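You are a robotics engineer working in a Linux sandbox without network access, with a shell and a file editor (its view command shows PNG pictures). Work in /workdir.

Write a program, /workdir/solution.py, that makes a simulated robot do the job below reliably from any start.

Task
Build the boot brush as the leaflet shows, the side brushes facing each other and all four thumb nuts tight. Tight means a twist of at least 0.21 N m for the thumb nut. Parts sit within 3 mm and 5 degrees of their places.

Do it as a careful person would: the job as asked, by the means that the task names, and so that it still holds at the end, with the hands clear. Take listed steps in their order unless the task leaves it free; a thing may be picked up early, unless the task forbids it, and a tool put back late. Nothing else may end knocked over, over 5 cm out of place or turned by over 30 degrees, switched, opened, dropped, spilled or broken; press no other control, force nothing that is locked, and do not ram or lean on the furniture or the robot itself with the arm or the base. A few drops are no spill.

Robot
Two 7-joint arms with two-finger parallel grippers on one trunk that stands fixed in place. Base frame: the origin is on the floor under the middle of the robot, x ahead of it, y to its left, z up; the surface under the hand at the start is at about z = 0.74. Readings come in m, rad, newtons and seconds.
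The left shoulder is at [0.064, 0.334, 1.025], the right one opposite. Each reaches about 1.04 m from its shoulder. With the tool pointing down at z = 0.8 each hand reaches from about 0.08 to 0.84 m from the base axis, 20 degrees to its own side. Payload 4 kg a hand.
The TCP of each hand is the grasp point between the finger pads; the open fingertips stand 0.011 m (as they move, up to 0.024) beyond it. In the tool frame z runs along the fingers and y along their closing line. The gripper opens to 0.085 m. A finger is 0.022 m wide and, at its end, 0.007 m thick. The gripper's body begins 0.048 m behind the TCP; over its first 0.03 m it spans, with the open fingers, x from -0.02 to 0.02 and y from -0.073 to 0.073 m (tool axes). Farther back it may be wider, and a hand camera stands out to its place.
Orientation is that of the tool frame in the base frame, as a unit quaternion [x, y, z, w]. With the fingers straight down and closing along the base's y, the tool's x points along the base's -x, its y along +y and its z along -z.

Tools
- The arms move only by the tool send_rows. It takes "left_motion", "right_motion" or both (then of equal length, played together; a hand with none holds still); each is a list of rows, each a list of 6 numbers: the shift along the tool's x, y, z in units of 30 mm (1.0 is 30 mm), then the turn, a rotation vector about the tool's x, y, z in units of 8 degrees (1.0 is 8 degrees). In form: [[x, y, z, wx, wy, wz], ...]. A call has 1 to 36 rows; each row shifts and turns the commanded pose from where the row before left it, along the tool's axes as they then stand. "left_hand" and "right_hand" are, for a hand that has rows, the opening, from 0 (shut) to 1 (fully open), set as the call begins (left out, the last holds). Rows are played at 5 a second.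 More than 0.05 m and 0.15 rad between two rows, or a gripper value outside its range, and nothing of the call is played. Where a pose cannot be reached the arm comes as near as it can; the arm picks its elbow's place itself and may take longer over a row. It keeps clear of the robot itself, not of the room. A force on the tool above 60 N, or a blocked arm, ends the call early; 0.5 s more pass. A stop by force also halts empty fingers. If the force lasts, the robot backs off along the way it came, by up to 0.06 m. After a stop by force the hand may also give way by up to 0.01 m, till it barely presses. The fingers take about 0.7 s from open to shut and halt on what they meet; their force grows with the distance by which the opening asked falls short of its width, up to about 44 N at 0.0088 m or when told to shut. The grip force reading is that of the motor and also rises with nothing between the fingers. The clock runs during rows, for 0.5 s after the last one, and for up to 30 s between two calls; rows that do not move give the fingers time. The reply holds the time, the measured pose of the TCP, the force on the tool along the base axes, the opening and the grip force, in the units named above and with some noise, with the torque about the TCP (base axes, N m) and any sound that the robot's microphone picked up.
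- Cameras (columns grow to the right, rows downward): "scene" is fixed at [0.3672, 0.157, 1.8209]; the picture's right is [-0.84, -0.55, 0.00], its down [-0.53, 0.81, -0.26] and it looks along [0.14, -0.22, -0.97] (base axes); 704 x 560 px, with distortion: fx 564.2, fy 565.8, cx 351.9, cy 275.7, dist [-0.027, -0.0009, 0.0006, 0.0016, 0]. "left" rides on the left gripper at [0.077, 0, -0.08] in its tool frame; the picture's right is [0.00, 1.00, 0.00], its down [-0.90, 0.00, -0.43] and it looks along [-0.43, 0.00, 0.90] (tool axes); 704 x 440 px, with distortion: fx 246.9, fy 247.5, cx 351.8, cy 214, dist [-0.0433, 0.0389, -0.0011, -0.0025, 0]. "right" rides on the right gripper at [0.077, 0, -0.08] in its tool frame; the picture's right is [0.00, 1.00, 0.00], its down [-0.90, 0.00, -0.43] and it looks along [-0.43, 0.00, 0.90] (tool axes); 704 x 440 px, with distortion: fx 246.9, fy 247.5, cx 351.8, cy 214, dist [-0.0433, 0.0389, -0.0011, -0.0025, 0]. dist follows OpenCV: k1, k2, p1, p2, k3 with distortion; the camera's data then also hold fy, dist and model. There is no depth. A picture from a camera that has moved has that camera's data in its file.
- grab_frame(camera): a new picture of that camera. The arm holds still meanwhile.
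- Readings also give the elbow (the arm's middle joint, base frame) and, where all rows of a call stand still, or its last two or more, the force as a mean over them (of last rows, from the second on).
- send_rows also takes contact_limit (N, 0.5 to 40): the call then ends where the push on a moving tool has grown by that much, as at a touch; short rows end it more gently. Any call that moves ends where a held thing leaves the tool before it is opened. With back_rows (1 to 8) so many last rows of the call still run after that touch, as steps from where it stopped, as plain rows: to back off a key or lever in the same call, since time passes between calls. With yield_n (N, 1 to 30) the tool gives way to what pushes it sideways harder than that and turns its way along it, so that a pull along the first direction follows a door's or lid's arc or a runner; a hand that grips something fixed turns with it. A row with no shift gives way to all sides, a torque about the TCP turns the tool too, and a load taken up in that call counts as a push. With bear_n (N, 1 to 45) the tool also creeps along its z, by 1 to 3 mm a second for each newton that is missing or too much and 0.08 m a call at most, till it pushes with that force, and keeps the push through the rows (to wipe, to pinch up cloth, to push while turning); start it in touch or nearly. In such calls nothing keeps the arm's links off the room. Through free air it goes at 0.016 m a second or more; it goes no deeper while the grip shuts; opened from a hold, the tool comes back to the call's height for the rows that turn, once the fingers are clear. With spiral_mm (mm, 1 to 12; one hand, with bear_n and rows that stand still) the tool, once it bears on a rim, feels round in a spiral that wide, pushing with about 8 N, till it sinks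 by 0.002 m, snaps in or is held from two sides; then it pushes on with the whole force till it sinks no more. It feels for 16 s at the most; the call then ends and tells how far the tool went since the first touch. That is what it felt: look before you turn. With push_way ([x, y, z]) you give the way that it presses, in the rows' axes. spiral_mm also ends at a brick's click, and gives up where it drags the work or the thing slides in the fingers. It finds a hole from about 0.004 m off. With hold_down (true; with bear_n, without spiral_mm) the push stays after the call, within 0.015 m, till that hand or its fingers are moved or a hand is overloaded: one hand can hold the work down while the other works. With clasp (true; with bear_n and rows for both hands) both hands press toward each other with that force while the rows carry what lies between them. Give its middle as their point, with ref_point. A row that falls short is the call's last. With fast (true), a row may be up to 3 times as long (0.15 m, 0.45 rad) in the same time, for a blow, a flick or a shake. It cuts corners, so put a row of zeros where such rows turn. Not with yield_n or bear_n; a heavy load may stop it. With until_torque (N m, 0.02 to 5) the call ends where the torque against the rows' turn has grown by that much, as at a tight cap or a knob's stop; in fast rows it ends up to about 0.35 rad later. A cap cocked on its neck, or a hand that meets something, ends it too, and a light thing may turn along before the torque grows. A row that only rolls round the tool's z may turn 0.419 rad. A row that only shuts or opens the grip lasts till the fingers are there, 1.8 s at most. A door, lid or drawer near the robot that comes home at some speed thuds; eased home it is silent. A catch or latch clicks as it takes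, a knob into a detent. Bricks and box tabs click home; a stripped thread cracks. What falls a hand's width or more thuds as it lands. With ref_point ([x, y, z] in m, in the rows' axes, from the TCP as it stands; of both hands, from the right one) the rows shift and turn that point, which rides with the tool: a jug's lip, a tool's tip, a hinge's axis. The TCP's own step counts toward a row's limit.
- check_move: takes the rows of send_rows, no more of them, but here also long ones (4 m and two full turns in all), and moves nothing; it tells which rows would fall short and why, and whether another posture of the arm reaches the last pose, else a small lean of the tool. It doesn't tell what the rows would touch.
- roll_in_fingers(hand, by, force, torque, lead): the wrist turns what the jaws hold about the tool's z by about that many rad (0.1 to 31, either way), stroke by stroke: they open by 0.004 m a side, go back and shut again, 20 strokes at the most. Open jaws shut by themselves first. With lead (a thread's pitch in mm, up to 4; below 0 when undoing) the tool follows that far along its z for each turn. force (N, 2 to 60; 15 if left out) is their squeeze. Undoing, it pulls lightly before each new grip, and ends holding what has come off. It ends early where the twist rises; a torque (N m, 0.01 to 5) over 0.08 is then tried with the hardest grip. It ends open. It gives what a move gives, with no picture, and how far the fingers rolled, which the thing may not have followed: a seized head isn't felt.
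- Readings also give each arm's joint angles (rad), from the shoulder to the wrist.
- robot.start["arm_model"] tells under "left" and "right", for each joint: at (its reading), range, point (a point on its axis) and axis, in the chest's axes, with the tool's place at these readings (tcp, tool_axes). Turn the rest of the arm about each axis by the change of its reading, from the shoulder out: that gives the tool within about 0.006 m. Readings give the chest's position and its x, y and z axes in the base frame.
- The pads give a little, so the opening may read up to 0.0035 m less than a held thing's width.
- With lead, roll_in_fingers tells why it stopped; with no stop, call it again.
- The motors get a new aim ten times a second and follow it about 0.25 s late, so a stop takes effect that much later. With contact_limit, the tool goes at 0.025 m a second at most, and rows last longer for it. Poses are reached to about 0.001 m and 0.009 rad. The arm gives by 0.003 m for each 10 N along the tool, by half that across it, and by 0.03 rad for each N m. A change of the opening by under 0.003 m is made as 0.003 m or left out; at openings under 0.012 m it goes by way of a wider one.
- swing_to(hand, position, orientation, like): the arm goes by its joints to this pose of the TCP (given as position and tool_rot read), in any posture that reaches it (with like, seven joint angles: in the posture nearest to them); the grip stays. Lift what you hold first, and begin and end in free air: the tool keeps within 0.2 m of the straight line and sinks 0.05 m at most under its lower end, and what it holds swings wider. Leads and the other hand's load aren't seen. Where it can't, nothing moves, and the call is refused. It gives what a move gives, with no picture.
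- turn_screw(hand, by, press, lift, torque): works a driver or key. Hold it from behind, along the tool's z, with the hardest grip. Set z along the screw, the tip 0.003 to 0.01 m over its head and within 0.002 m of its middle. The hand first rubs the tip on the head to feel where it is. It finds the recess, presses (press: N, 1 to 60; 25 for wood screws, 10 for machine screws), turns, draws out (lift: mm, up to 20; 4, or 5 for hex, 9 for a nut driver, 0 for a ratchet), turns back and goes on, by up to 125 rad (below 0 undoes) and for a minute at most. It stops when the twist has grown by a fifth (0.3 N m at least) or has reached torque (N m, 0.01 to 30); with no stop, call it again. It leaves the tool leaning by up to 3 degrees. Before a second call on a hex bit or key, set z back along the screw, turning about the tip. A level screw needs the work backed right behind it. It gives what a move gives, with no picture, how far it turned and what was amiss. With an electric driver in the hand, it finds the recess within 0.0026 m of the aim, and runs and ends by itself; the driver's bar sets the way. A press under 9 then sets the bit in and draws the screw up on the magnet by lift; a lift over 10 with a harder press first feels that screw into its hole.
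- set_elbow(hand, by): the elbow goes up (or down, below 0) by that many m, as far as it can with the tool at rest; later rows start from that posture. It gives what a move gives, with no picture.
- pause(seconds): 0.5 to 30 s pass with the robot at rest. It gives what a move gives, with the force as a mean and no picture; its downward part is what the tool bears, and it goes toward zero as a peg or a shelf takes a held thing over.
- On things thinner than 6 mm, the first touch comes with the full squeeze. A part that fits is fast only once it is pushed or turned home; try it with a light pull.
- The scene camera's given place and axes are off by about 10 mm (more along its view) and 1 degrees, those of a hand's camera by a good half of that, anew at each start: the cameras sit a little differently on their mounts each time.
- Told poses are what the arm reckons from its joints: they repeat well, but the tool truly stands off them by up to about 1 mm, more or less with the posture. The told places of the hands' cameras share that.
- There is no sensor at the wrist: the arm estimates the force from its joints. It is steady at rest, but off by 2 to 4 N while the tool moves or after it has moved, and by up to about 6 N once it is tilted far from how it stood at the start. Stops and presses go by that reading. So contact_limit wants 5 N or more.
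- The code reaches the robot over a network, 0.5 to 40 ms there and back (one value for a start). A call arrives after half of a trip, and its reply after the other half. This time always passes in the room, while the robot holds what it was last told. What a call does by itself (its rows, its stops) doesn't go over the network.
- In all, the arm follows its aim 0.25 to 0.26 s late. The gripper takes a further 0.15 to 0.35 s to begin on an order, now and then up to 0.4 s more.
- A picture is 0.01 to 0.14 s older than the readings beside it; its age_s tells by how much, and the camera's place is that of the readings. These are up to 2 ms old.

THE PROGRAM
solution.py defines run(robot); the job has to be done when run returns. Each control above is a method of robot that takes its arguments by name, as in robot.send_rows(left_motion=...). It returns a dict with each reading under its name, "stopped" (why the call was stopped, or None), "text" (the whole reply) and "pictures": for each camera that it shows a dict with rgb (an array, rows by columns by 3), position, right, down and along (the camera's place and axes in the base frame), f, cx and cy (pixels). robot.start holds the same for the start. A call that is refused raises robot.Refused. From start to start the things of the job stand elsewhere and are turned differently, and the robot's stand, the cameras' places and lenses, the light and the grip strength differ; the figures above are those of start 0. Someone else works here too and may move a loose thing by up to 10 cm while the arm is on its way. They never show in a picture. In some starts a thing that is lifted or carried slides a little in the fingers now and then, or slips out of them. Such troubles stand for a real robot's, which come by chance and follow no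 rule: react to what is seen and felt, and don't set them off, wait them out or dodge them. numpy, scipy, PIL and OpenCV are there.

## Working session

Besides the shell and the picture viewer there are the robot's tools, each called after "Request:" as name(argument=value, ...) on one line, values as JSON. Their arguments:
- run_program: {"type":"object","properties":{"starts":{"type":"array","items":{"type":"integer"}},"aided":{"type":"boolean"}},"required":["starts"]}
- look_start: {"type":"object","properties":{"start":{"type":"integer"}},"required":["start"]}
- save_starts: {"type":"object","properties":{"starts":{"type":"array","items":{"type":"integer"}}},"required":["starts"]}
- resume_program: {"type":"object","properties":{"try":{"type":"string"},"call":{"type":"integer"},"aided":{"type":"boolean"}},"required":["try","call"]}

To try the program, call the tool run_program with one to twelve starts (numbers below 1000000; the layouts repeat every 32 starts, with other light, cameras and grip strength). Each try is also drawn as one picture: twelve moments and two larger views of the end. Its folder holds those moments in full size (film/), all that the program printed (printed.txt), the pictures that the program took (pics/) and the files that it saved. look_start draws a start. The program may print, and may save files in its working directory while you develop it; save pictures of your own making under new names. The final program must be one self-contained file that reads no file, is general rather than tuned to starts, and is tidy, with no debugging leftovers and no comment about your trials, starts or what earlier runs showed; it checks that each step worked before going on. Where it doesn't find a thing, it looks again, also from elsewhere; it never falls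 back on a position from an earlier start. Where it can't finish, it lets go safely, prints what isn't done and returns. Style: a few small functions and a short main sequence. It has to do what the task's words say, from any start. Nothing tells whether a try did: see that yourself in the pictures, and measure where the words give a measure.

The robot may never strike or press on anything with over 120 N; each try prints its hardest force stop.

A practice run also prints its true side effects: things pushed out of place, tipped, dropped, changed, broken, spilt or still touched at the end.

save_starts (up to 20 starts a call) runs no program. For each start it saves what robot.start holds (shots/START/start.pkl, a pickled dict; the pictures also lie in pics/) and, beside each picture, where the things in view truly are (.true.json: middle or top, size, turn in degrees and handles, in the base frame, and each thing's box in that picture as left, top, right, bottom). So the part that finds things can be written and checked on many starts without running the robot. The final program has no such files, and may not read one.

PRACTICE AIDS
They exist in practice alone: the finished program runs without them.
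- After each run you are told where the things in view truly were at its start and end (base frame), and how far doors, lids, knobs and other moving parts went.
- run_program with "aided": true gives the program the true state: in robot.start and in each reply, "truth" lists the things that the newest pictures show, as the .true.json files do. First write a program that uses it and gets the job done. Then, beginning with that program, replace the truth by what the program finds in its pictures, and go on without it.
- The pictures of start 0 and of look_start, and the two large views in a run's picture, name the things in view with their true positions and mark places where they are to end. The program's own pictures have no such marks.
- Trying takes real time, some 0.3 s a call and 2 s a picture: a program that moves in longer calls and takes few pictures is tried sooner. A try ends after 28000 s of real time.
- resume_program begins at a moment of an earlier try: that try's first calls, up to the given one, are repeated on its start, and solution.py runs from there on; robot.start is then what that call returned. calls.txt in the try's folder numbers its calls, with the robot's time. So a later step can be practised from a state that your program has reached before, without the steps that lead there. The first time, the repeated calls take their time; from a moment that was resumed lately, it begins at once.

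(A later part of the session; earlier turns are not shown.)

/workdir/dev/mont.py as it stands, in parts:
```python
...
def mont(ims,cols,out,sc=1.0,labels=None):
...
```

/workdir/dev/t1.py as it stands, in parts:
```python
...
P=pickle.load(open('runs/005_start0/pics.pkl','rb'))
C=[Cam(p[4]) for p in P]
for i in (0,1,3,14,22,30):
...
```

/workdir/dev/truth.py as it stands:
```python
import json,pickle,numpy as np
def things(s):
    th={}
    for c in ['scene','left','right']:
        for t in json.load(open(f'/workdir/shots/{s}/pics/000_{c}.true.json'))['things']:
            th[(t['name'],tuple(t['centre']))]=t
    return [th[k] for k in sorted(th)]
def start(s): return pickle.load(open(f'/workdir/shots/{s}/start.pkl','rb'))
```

```bash
cd /workdir; cat > dev/t5.py <<'EOF'
import sys; sys.path.insert(0,'dev')
from truth import *; from geo import *; from mont import mont
names=['boot brush base','sole brush','side brush','post spacer','thumb nut','mud bar']
H={n:[] for n in names}; ims=[]
for s in range(32):
    d=start(s)
    for c in ('left','right'):
        rgb=d['pictures'][c]['rgb']; f=cv2.GaussianBlur(rgb.astype(np.float32),(0,0),0.7)+8
        m=(f[...,2]>1.2*f[...,0])&(f[...,2]>1.05*f[...,1])&(f[...,2]>50)
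        t=np.median(f[m],0); L=np.log(f/t)
        F=np.dstack([L[...,0]-L[...,2],L[...,1]-(L[...,0]+L[...,2])/2,L.mean(2)])
        if s%2==0 and c=='left': print(s,c,t-8,np.percentile(F[m],[1,99],axis=0).T.round(2).ravel(), 'noise %.1f'%np.median(abs(rgb[...,1]+8-f[...,1])[m]))
        for th in json.load(open(f'shots/{s}/pics/000_{c}.true.json'))['things']:
            if th['name'] in H:
                l,tp,r,b=[max(0,v) for v in th['box']]; H[th['name']].append(F[tp:b,l:r].reshape(-1,3))
        if c=='right': ims.append(rgb[:340])
out=[]
for k in (1,2):
  for n in names:
    X=np.concatenate(H[n]); rng=(-0.5,0.7) if k==1 else (-2,1.2)
    h=np.histogram2d(X[:,k],X[:,0],bins=(140,140),range=(rng,(-0.4,2.4)))[0][::-1]
    im=cv2.applyColorMap((255*np.log1p(h)/np.log1p(h.max())).astype(np.uint8),cv2.COLORMAP_INFERNO)[...,::-1]
    im=cv2.resize(im,None,fx=2,fy=2,interpolation=cv2.INTER_NEAREST)
    for v in np.arange(0,2.4,0.5): cv2.line(im,(int((v+.4)*100),0),(int((v+.4)*100),280),(0,120,120))
    for v in (np.arange(-.4,.7,.2) if k==1 else np.arange(-1.5,1.2,.5)): 
        y=int(280*(rng[1]-v)/(rng[1]-rng[0])); cv2.line(im,(0,y),(280,y),(0,255,255) if abs(v)<1e-6 else (0,100,100))
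    out.append(im)
mont(out,6,'pics/a.png',1,names*2)
mont(ims,6,'pics/b.png',0.42,range(32))
EOF
python3 dev/t5.py
```

```text
0 left [107.4963 130.1473 150.3969] [-0.03  0.1  -0.02  0.01 -0.46  0.09] noise 0.3Traceback (most recent call last):
  File "/workdir/dev/t5.py", line 15, in <module>
    l,tp,r,b=[max(0,v) for v in th['box']]; H[th['name']].append(F[tp:b,l:r].reshape(-1,3))
                                ~~^^^^^^^
KeyError: 'box'
```

View /workdir/pics/a.png

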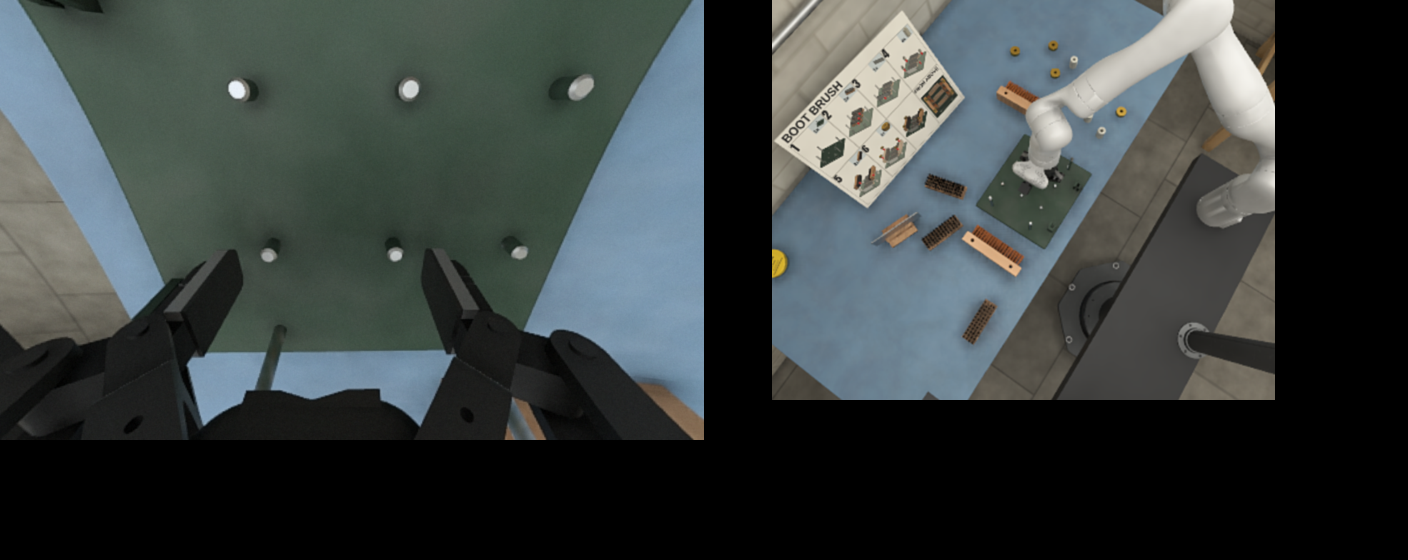

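View /workdir/pics/b.png

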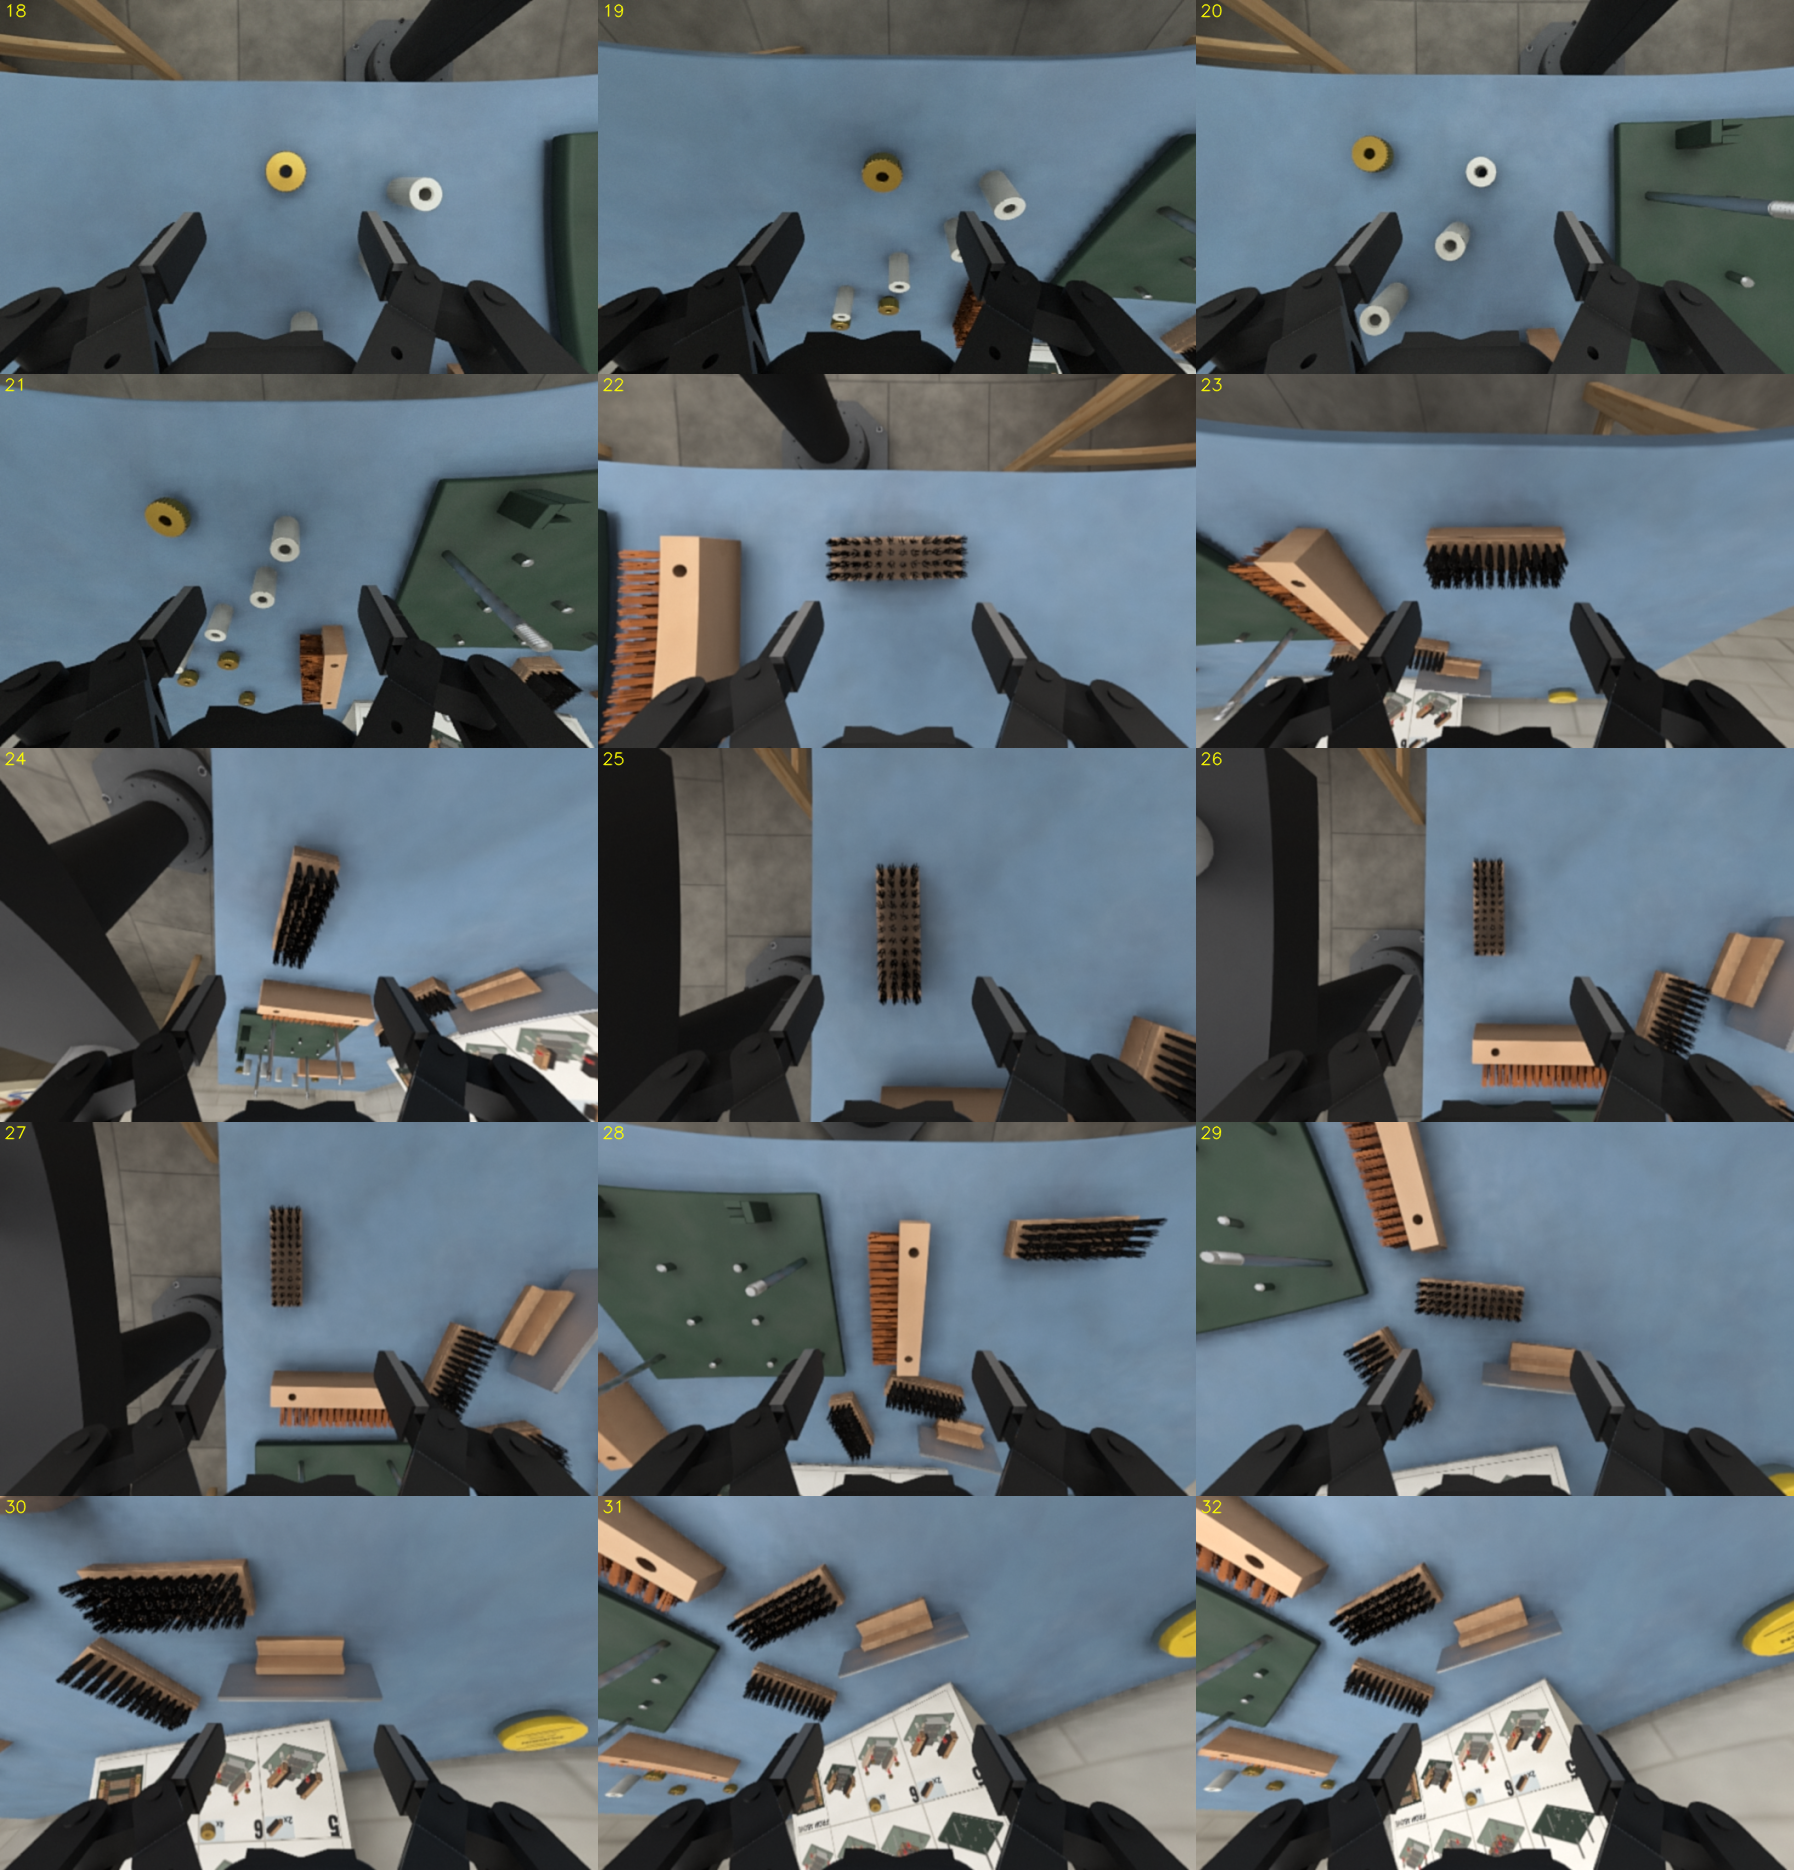

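```bash
cd /workdir; sed -i "s/if th\['name'\] in H:/if th['name'] in H and 'box' in th:/" dev/t5.py; python3 dev/t5.py && python3 -c "
from PIL import Image
a=Image.open('pics/a.png');b=Image.open('pics/b.png')
W=Image.new('RGB',(max(a.width,b.width),a.height+b.height));W.paste(a,(0,0));W.paste(b,(0,a.height));W.save('pics/c.png')"
```

```text
0 left [107.4963 130.1473 150.3969] [-0.03  0.1  -0.02  0.01 -0.46  0.09] noise 0.3
2 left [120.1856 141.225  149.0571] [-0.02  0.02 -0.01  0.01 -0.12  0.11] noise 0.4
4 left [172.3146 211.3694 239.1605] [-0.05  0.09 -0.02  0.03 -0.62  0.09] noise 0.9
6 left [125.6661 150.7988 165.6567] [-0.05  0.06 -0.02  0.02 -0.49  0.17] noise 0.9
8 left [137.2093 157.8035 168.8496] [-0.03  0.01 -0.01  0.01 -0.46  0.1 ] noise 0.3
10 left [133.1167 157.593  180.2206] [-0.03  0.08 -0.01  0.01 -0.43  0.1 ] noise 0.5
12 left [104.8277 121.4749 130.3194] [-0.03  0.02 -0.01  0.01 -0.22  0.1 ] noise 0.4
14 left [117.078  145.9234 169.7868] [-0.04  0.12 -0.02  0.02 -0.51  0.15] noise 0.9
16 left [162.4082 187.4407 206.5211] [-0.04  0.04 -0.01  0.02 -0.34  0.1 ] noise 0.8
18 left [133.07   157.6099 171.1814] [-0.05  0.05 -0.02  0.01 -0.31  0.1 ] noise 0.8
20 left [184.2611 215.44   240.3476] [-0.06  0.06 -0.01  0.02 -0.37  0.09] noise 0.4
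22 left [120.6514 143.1712 163.5968] [-0.03  0.08 -0.02  0.01 -0.38  0.13] noise 0.5
24 left [119.4666 143.9462 159.3799] [-0.03  0.06 -0.02  0.02 -0.36  0.1 ] noise 0.6
26 left [114.6894 141.2969 160.2587] [-0.03  0.09 -0.02  0.01 -0.42  0.12] noise 0.3
28 left [ 98.9094 123.8654 141.9973] [-0.03  0.11 -0.02  0.01 -0.44  0.08] noise 0.6
30 left [132.0896 154.8325 173.155 ] [-0.03  0.05 -0.01  0.01 -0.38  0.1 ] noise 0.3
numpy/_core/fromnumeric.py:3860: RuntimeWarning: Mean of empty slice.
  return _methods._mean(a, axis=axis, dtype=dtype,
numpy/_core/_methods.py:136: RuntimeWarning: invalid value encountered in divide
  ret = um.true_divide(
```

View /workdir/pics/c.png

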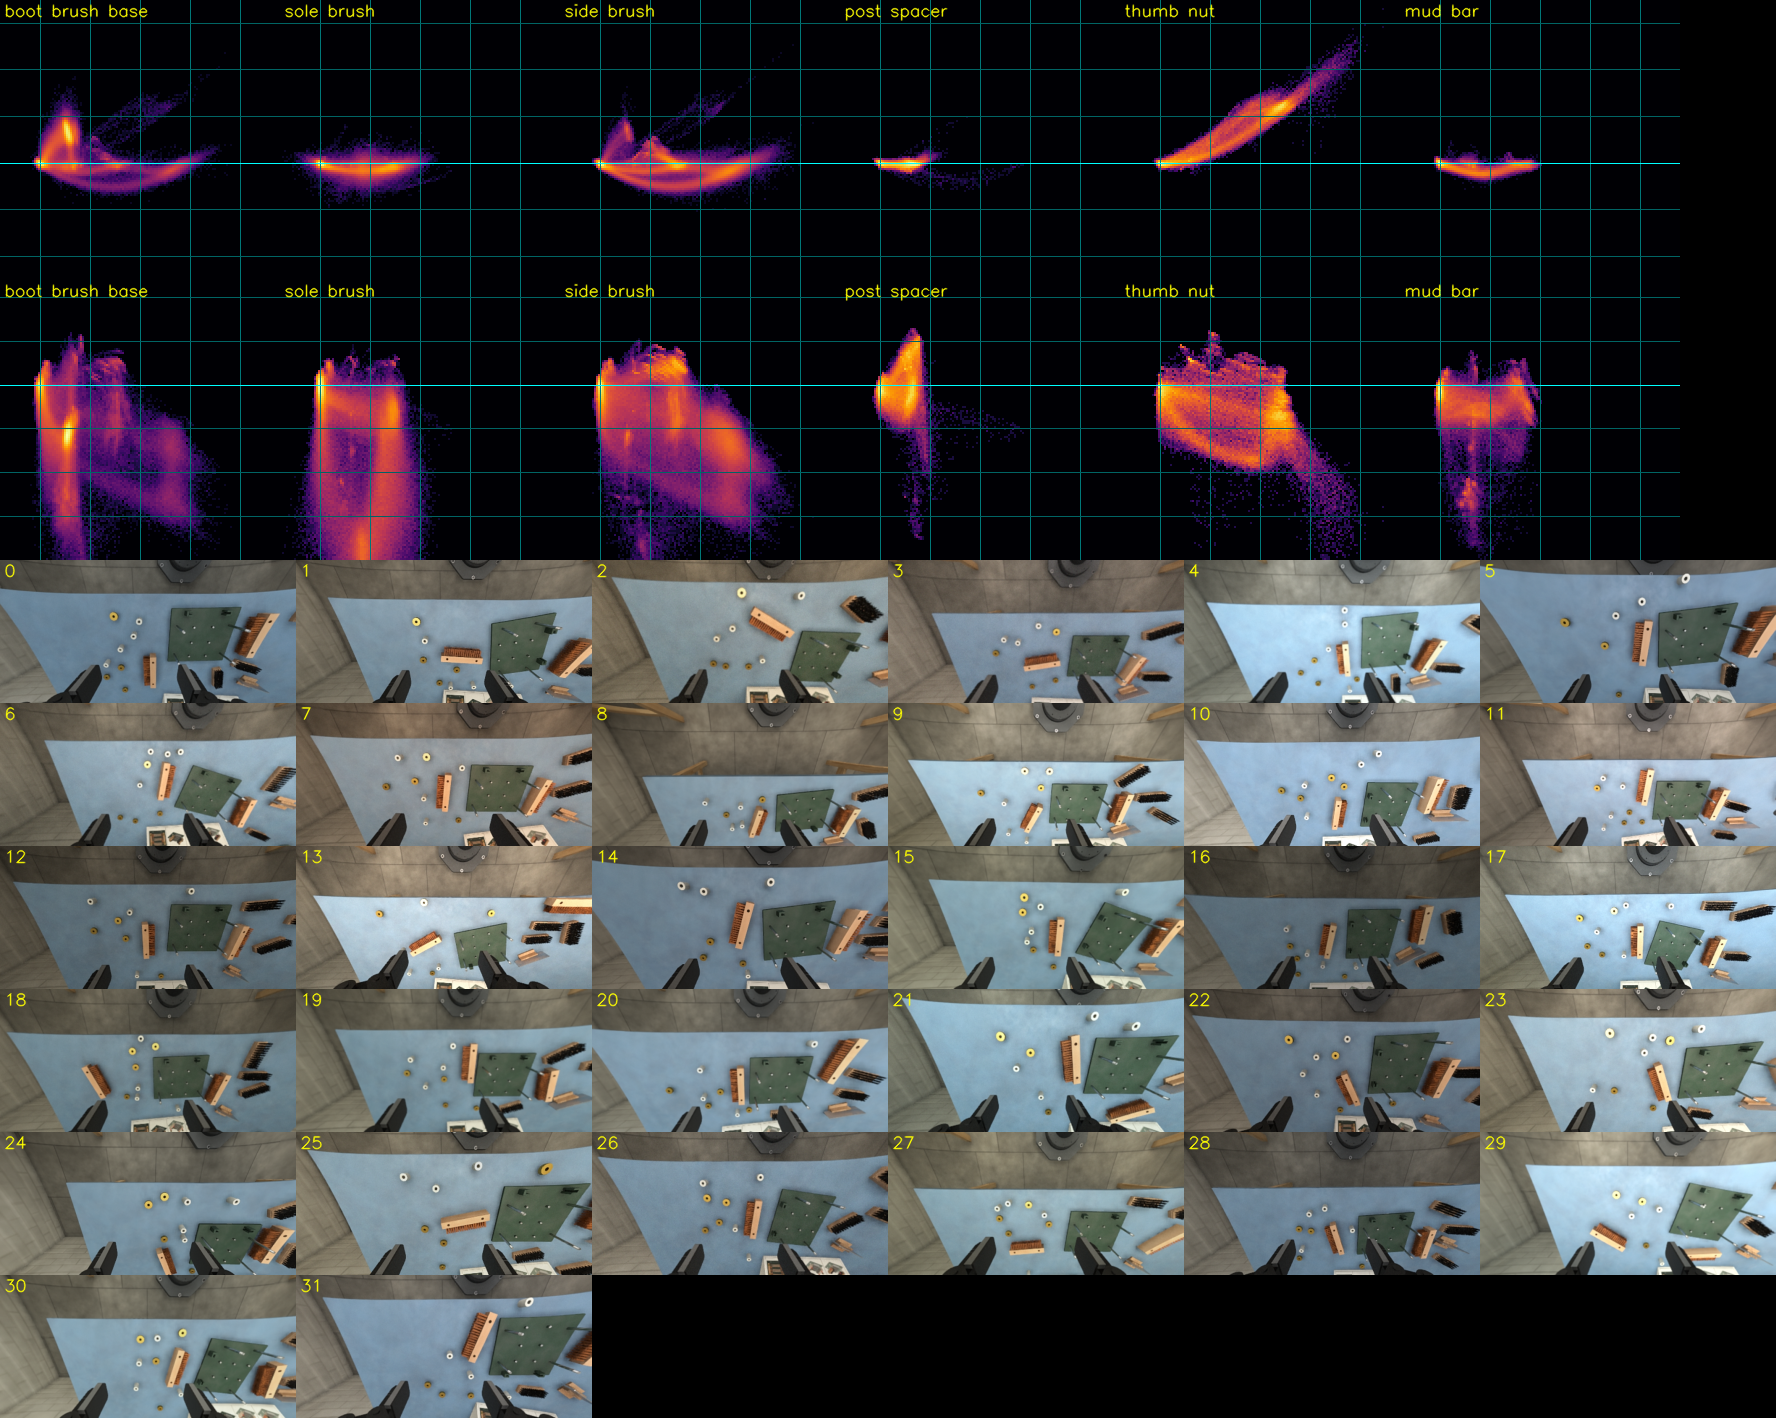

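```bash
cd /workdir; cat > dev/t6.py <<'EOF'
import sys; sys.path.insert(0,'dev')
from truth import *; from geo import *
M=[]
for s in range(32):
    d=start(s)
    for c in ('left','right'):
        p=d['pictures'][c]; R=Rot.from_quat(d[c+'_tool_rot']).as_matrix()
        m=d['arm_model'][c]; P=np.array(m['point'])
        M.append(np.r_[(p['position']-d[c+'_position'])@R,p['along']@R,p['right']@R,p['f'],p['cx'],p['cy'],p['dist'][:2],p['rgb'].shape[:2],np.linalg.norm(P[3]-P[1]),np.linalg.norm(P[5]-P[3]),np.linalg.norm(np.array(m['tcp'])-P[5]),P[0][:2],d['chest position']])
M=np.array(M); print(M.mean(0)); print(M.std(0)); print(M.min(0)); print(M.max(0))
EOF
python3 dev/t6.py
```

```text
[  0.077   -0.      -0.0803  -0.4302   0.0001   0.9027   0.0002   1.      -0.     246.9    351.8    214.      -0.0433   0.0389 440.     704.       0.4208   0.3144   0.3095   0.06     0.       0.
   0.       1.0248]
[0.0005 0.0004 0.0003 0.0009 0.0012 0.0004 0.001  0.     0.0011 0.     0.     0.     0.     0.     0.     0.     0.     0.     0.     0.     0.33   0.0001 0.0001 0.0001]
[  0.076   -0.0006  -0.0808  -0.4323  -0.0026   0.9018  -0.0025   1.      -0.0023 246.9    351.8    214.      -0.0433   0.0389 440.     704.       0.4207   0.3143   0.3095   0.06    -0.33    -0.0002
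  -0.0002   1.0246]
[  0.0789   0.0008  -0.0793  -0.428    0.0024   0.9039   0.002    1.       0.0026 246.9    351.8    214.      -0.0433   0.0389 440.     704.       0.4209   0.3145   0.3095   0.06     0.33     0.0002
   0.0002   1.025 ]
```

```bash
cd /workdir; sed -e 's/^C=\[Cam(p\[4\]) for p in P\]/for p in P:\n    p[4]["position"]=p[2]+p[3]@[0.077,0,-0.08]; p[4]["right"]=p[3][:,1]; p[4]["down"]=p[3]@[-.9027,0,-.4302]; p[4]["along"]=p[3]@[-.4302,0,.9027]\nC=[Cam(p[4]) for p in P]/' -e '/np.save/,$d' dev/t1.py > dev/t1b.py; python3 dev/t1b.py | tail -26 | head -22; python3 - <<'EOF'
import pickle,numpy as np
np.set_printoptions(precision=2, suppress=True, linewidth=200)
P=pickle.load(open('/workdir/runs/005_start0/pics.pkl','rb'))
for p in P[:33:2]: print(p[1],(p[4]['position']-p[2]-p[3]@[0.077,0,-0.08])*1000, (p[4]['along']-p[3]@[-.4302,0,.9027])*1000,(p[4]['right']-p[3][:,1])*1000)
EOF
```

```text
102 0.4685396822531039 [ 0.0095  0.0061 -0.     -0.0117  0.0031  0.0042]
101 0.38132858550570903 [ 0.0093  0.0061  0.0005 -0.0112  0.0036  0.0048]
[[ 0.4584 -0.1411  0.7646]
 [ 0.4574 -0.0691  0.7643]
 [ 0.5195 -0.0683  0.7643]
 [ 0.5204 -0.1404  0.7644]
 [ 0.5829 -0.1395  0.7636]
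 [ 0.5818 -0.0673  0.7635]]
0 [-0.1966  0.1052] [0.1873 0.13  ]
1 [-0.2459 -0.4905] [0.112  0.0847]
2 [-0.6797 -0.0051] [0.0894 0.1436]
3 [ 0.1713 -0.9786] [0.0498 0.1291]
4 [-0.3536 -0.078 ] [0.1934 0.1119]
5 [0.2281 0.0116] [0.1414 0.17  ]
6 [-0.2604  0.2987] [0.0885 0.1717]
7 [0.243  0.1914] [0.0611 0.1055]
8 [0.1403 0.2425] [0.1537 0.1617]
9 [0.0393 0.0188] [0.1457 0.2386]
10 [-0.1433 -0.1539] [0.1407 0.19  ]
11 [0.3612 0.1033] [0.1263 0.1752]
12 [0.7604 0.3394] [0.1766 0.1484]
13 [-0.6521 -0.103 ] [0.1832 0.0746]
right [ 0.45 -0.11  0.48] [-1.33  0.25 -0.07] [0.27 0.   0.25]
right [ 0.15 -0.04  0.33] [ 0.05 -1.86 -0.03] [ 0.39  0.01 -2.14]
right [ 0.29 -0.1   0.18] [ 1.66 -2.23 -0.2 ] [ 0.03 -0.15 -2.2 ]
right [ 0.15 -0.17  0.29] [1.29 0.32 0.24] [-0.12 -0.45 -1.4 ]
right [ 0.45  0.02 -0.  ] [-0.82  0.61  0.19] [-0.2  -0.78  0.82]
right [0.07 0.16 0.12] [ 0.84 -2.59 -0.91] [ 0.25  0.78 -1.12]
right [ 0.33 -0.19  0.23] [-0.32 -0.26 -0.12] [ 1.04 -0.56  0.18]
right [0.26 0.25 0.37] [ 0.8  -0.09 -0.09] [-0.02 -0.44 -1.05]
right [0.38 0.06 0.36] [ 0.74 -1.28 -0.98] [-0.    0.43 -0.48]
right [ 0.35 -0.01 -0.02] [-0.72 -1.05 -0.08] [ 0.39  0.01 -1.04]
right [0.18 0.43 0.12] [ 0.67 -2.18 -0.03] [ 1.9   0.01 -2.18]
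left [-0.3  -0.32  0.27] [ 0.79 -1.59 -0.  ] [ 1.04  0.01 -1.51]
left [-0.27 -0.71  0.49] [ 0.18 -0.38  0.38] [ 0.45 -1.73  1.93]
left [-0.17 -0.31  0.48] [ 0.06 -1.88 -0.06] [-0.05 -0.48  0.06]
left [-0.28 -0.79  0.34] [ 0.62 -0.75  0.26] [ 0.09  0.   -0.69]
left [-0.22 -0.67  0.16] [ 0.51 -1.49  1.11] [ 1.24 -0.51 -0.31]
left [-0.13 -0.59  0.27] [-0.86 -2.01  0.57] [ 0.98 -0.78 -1.81]
```

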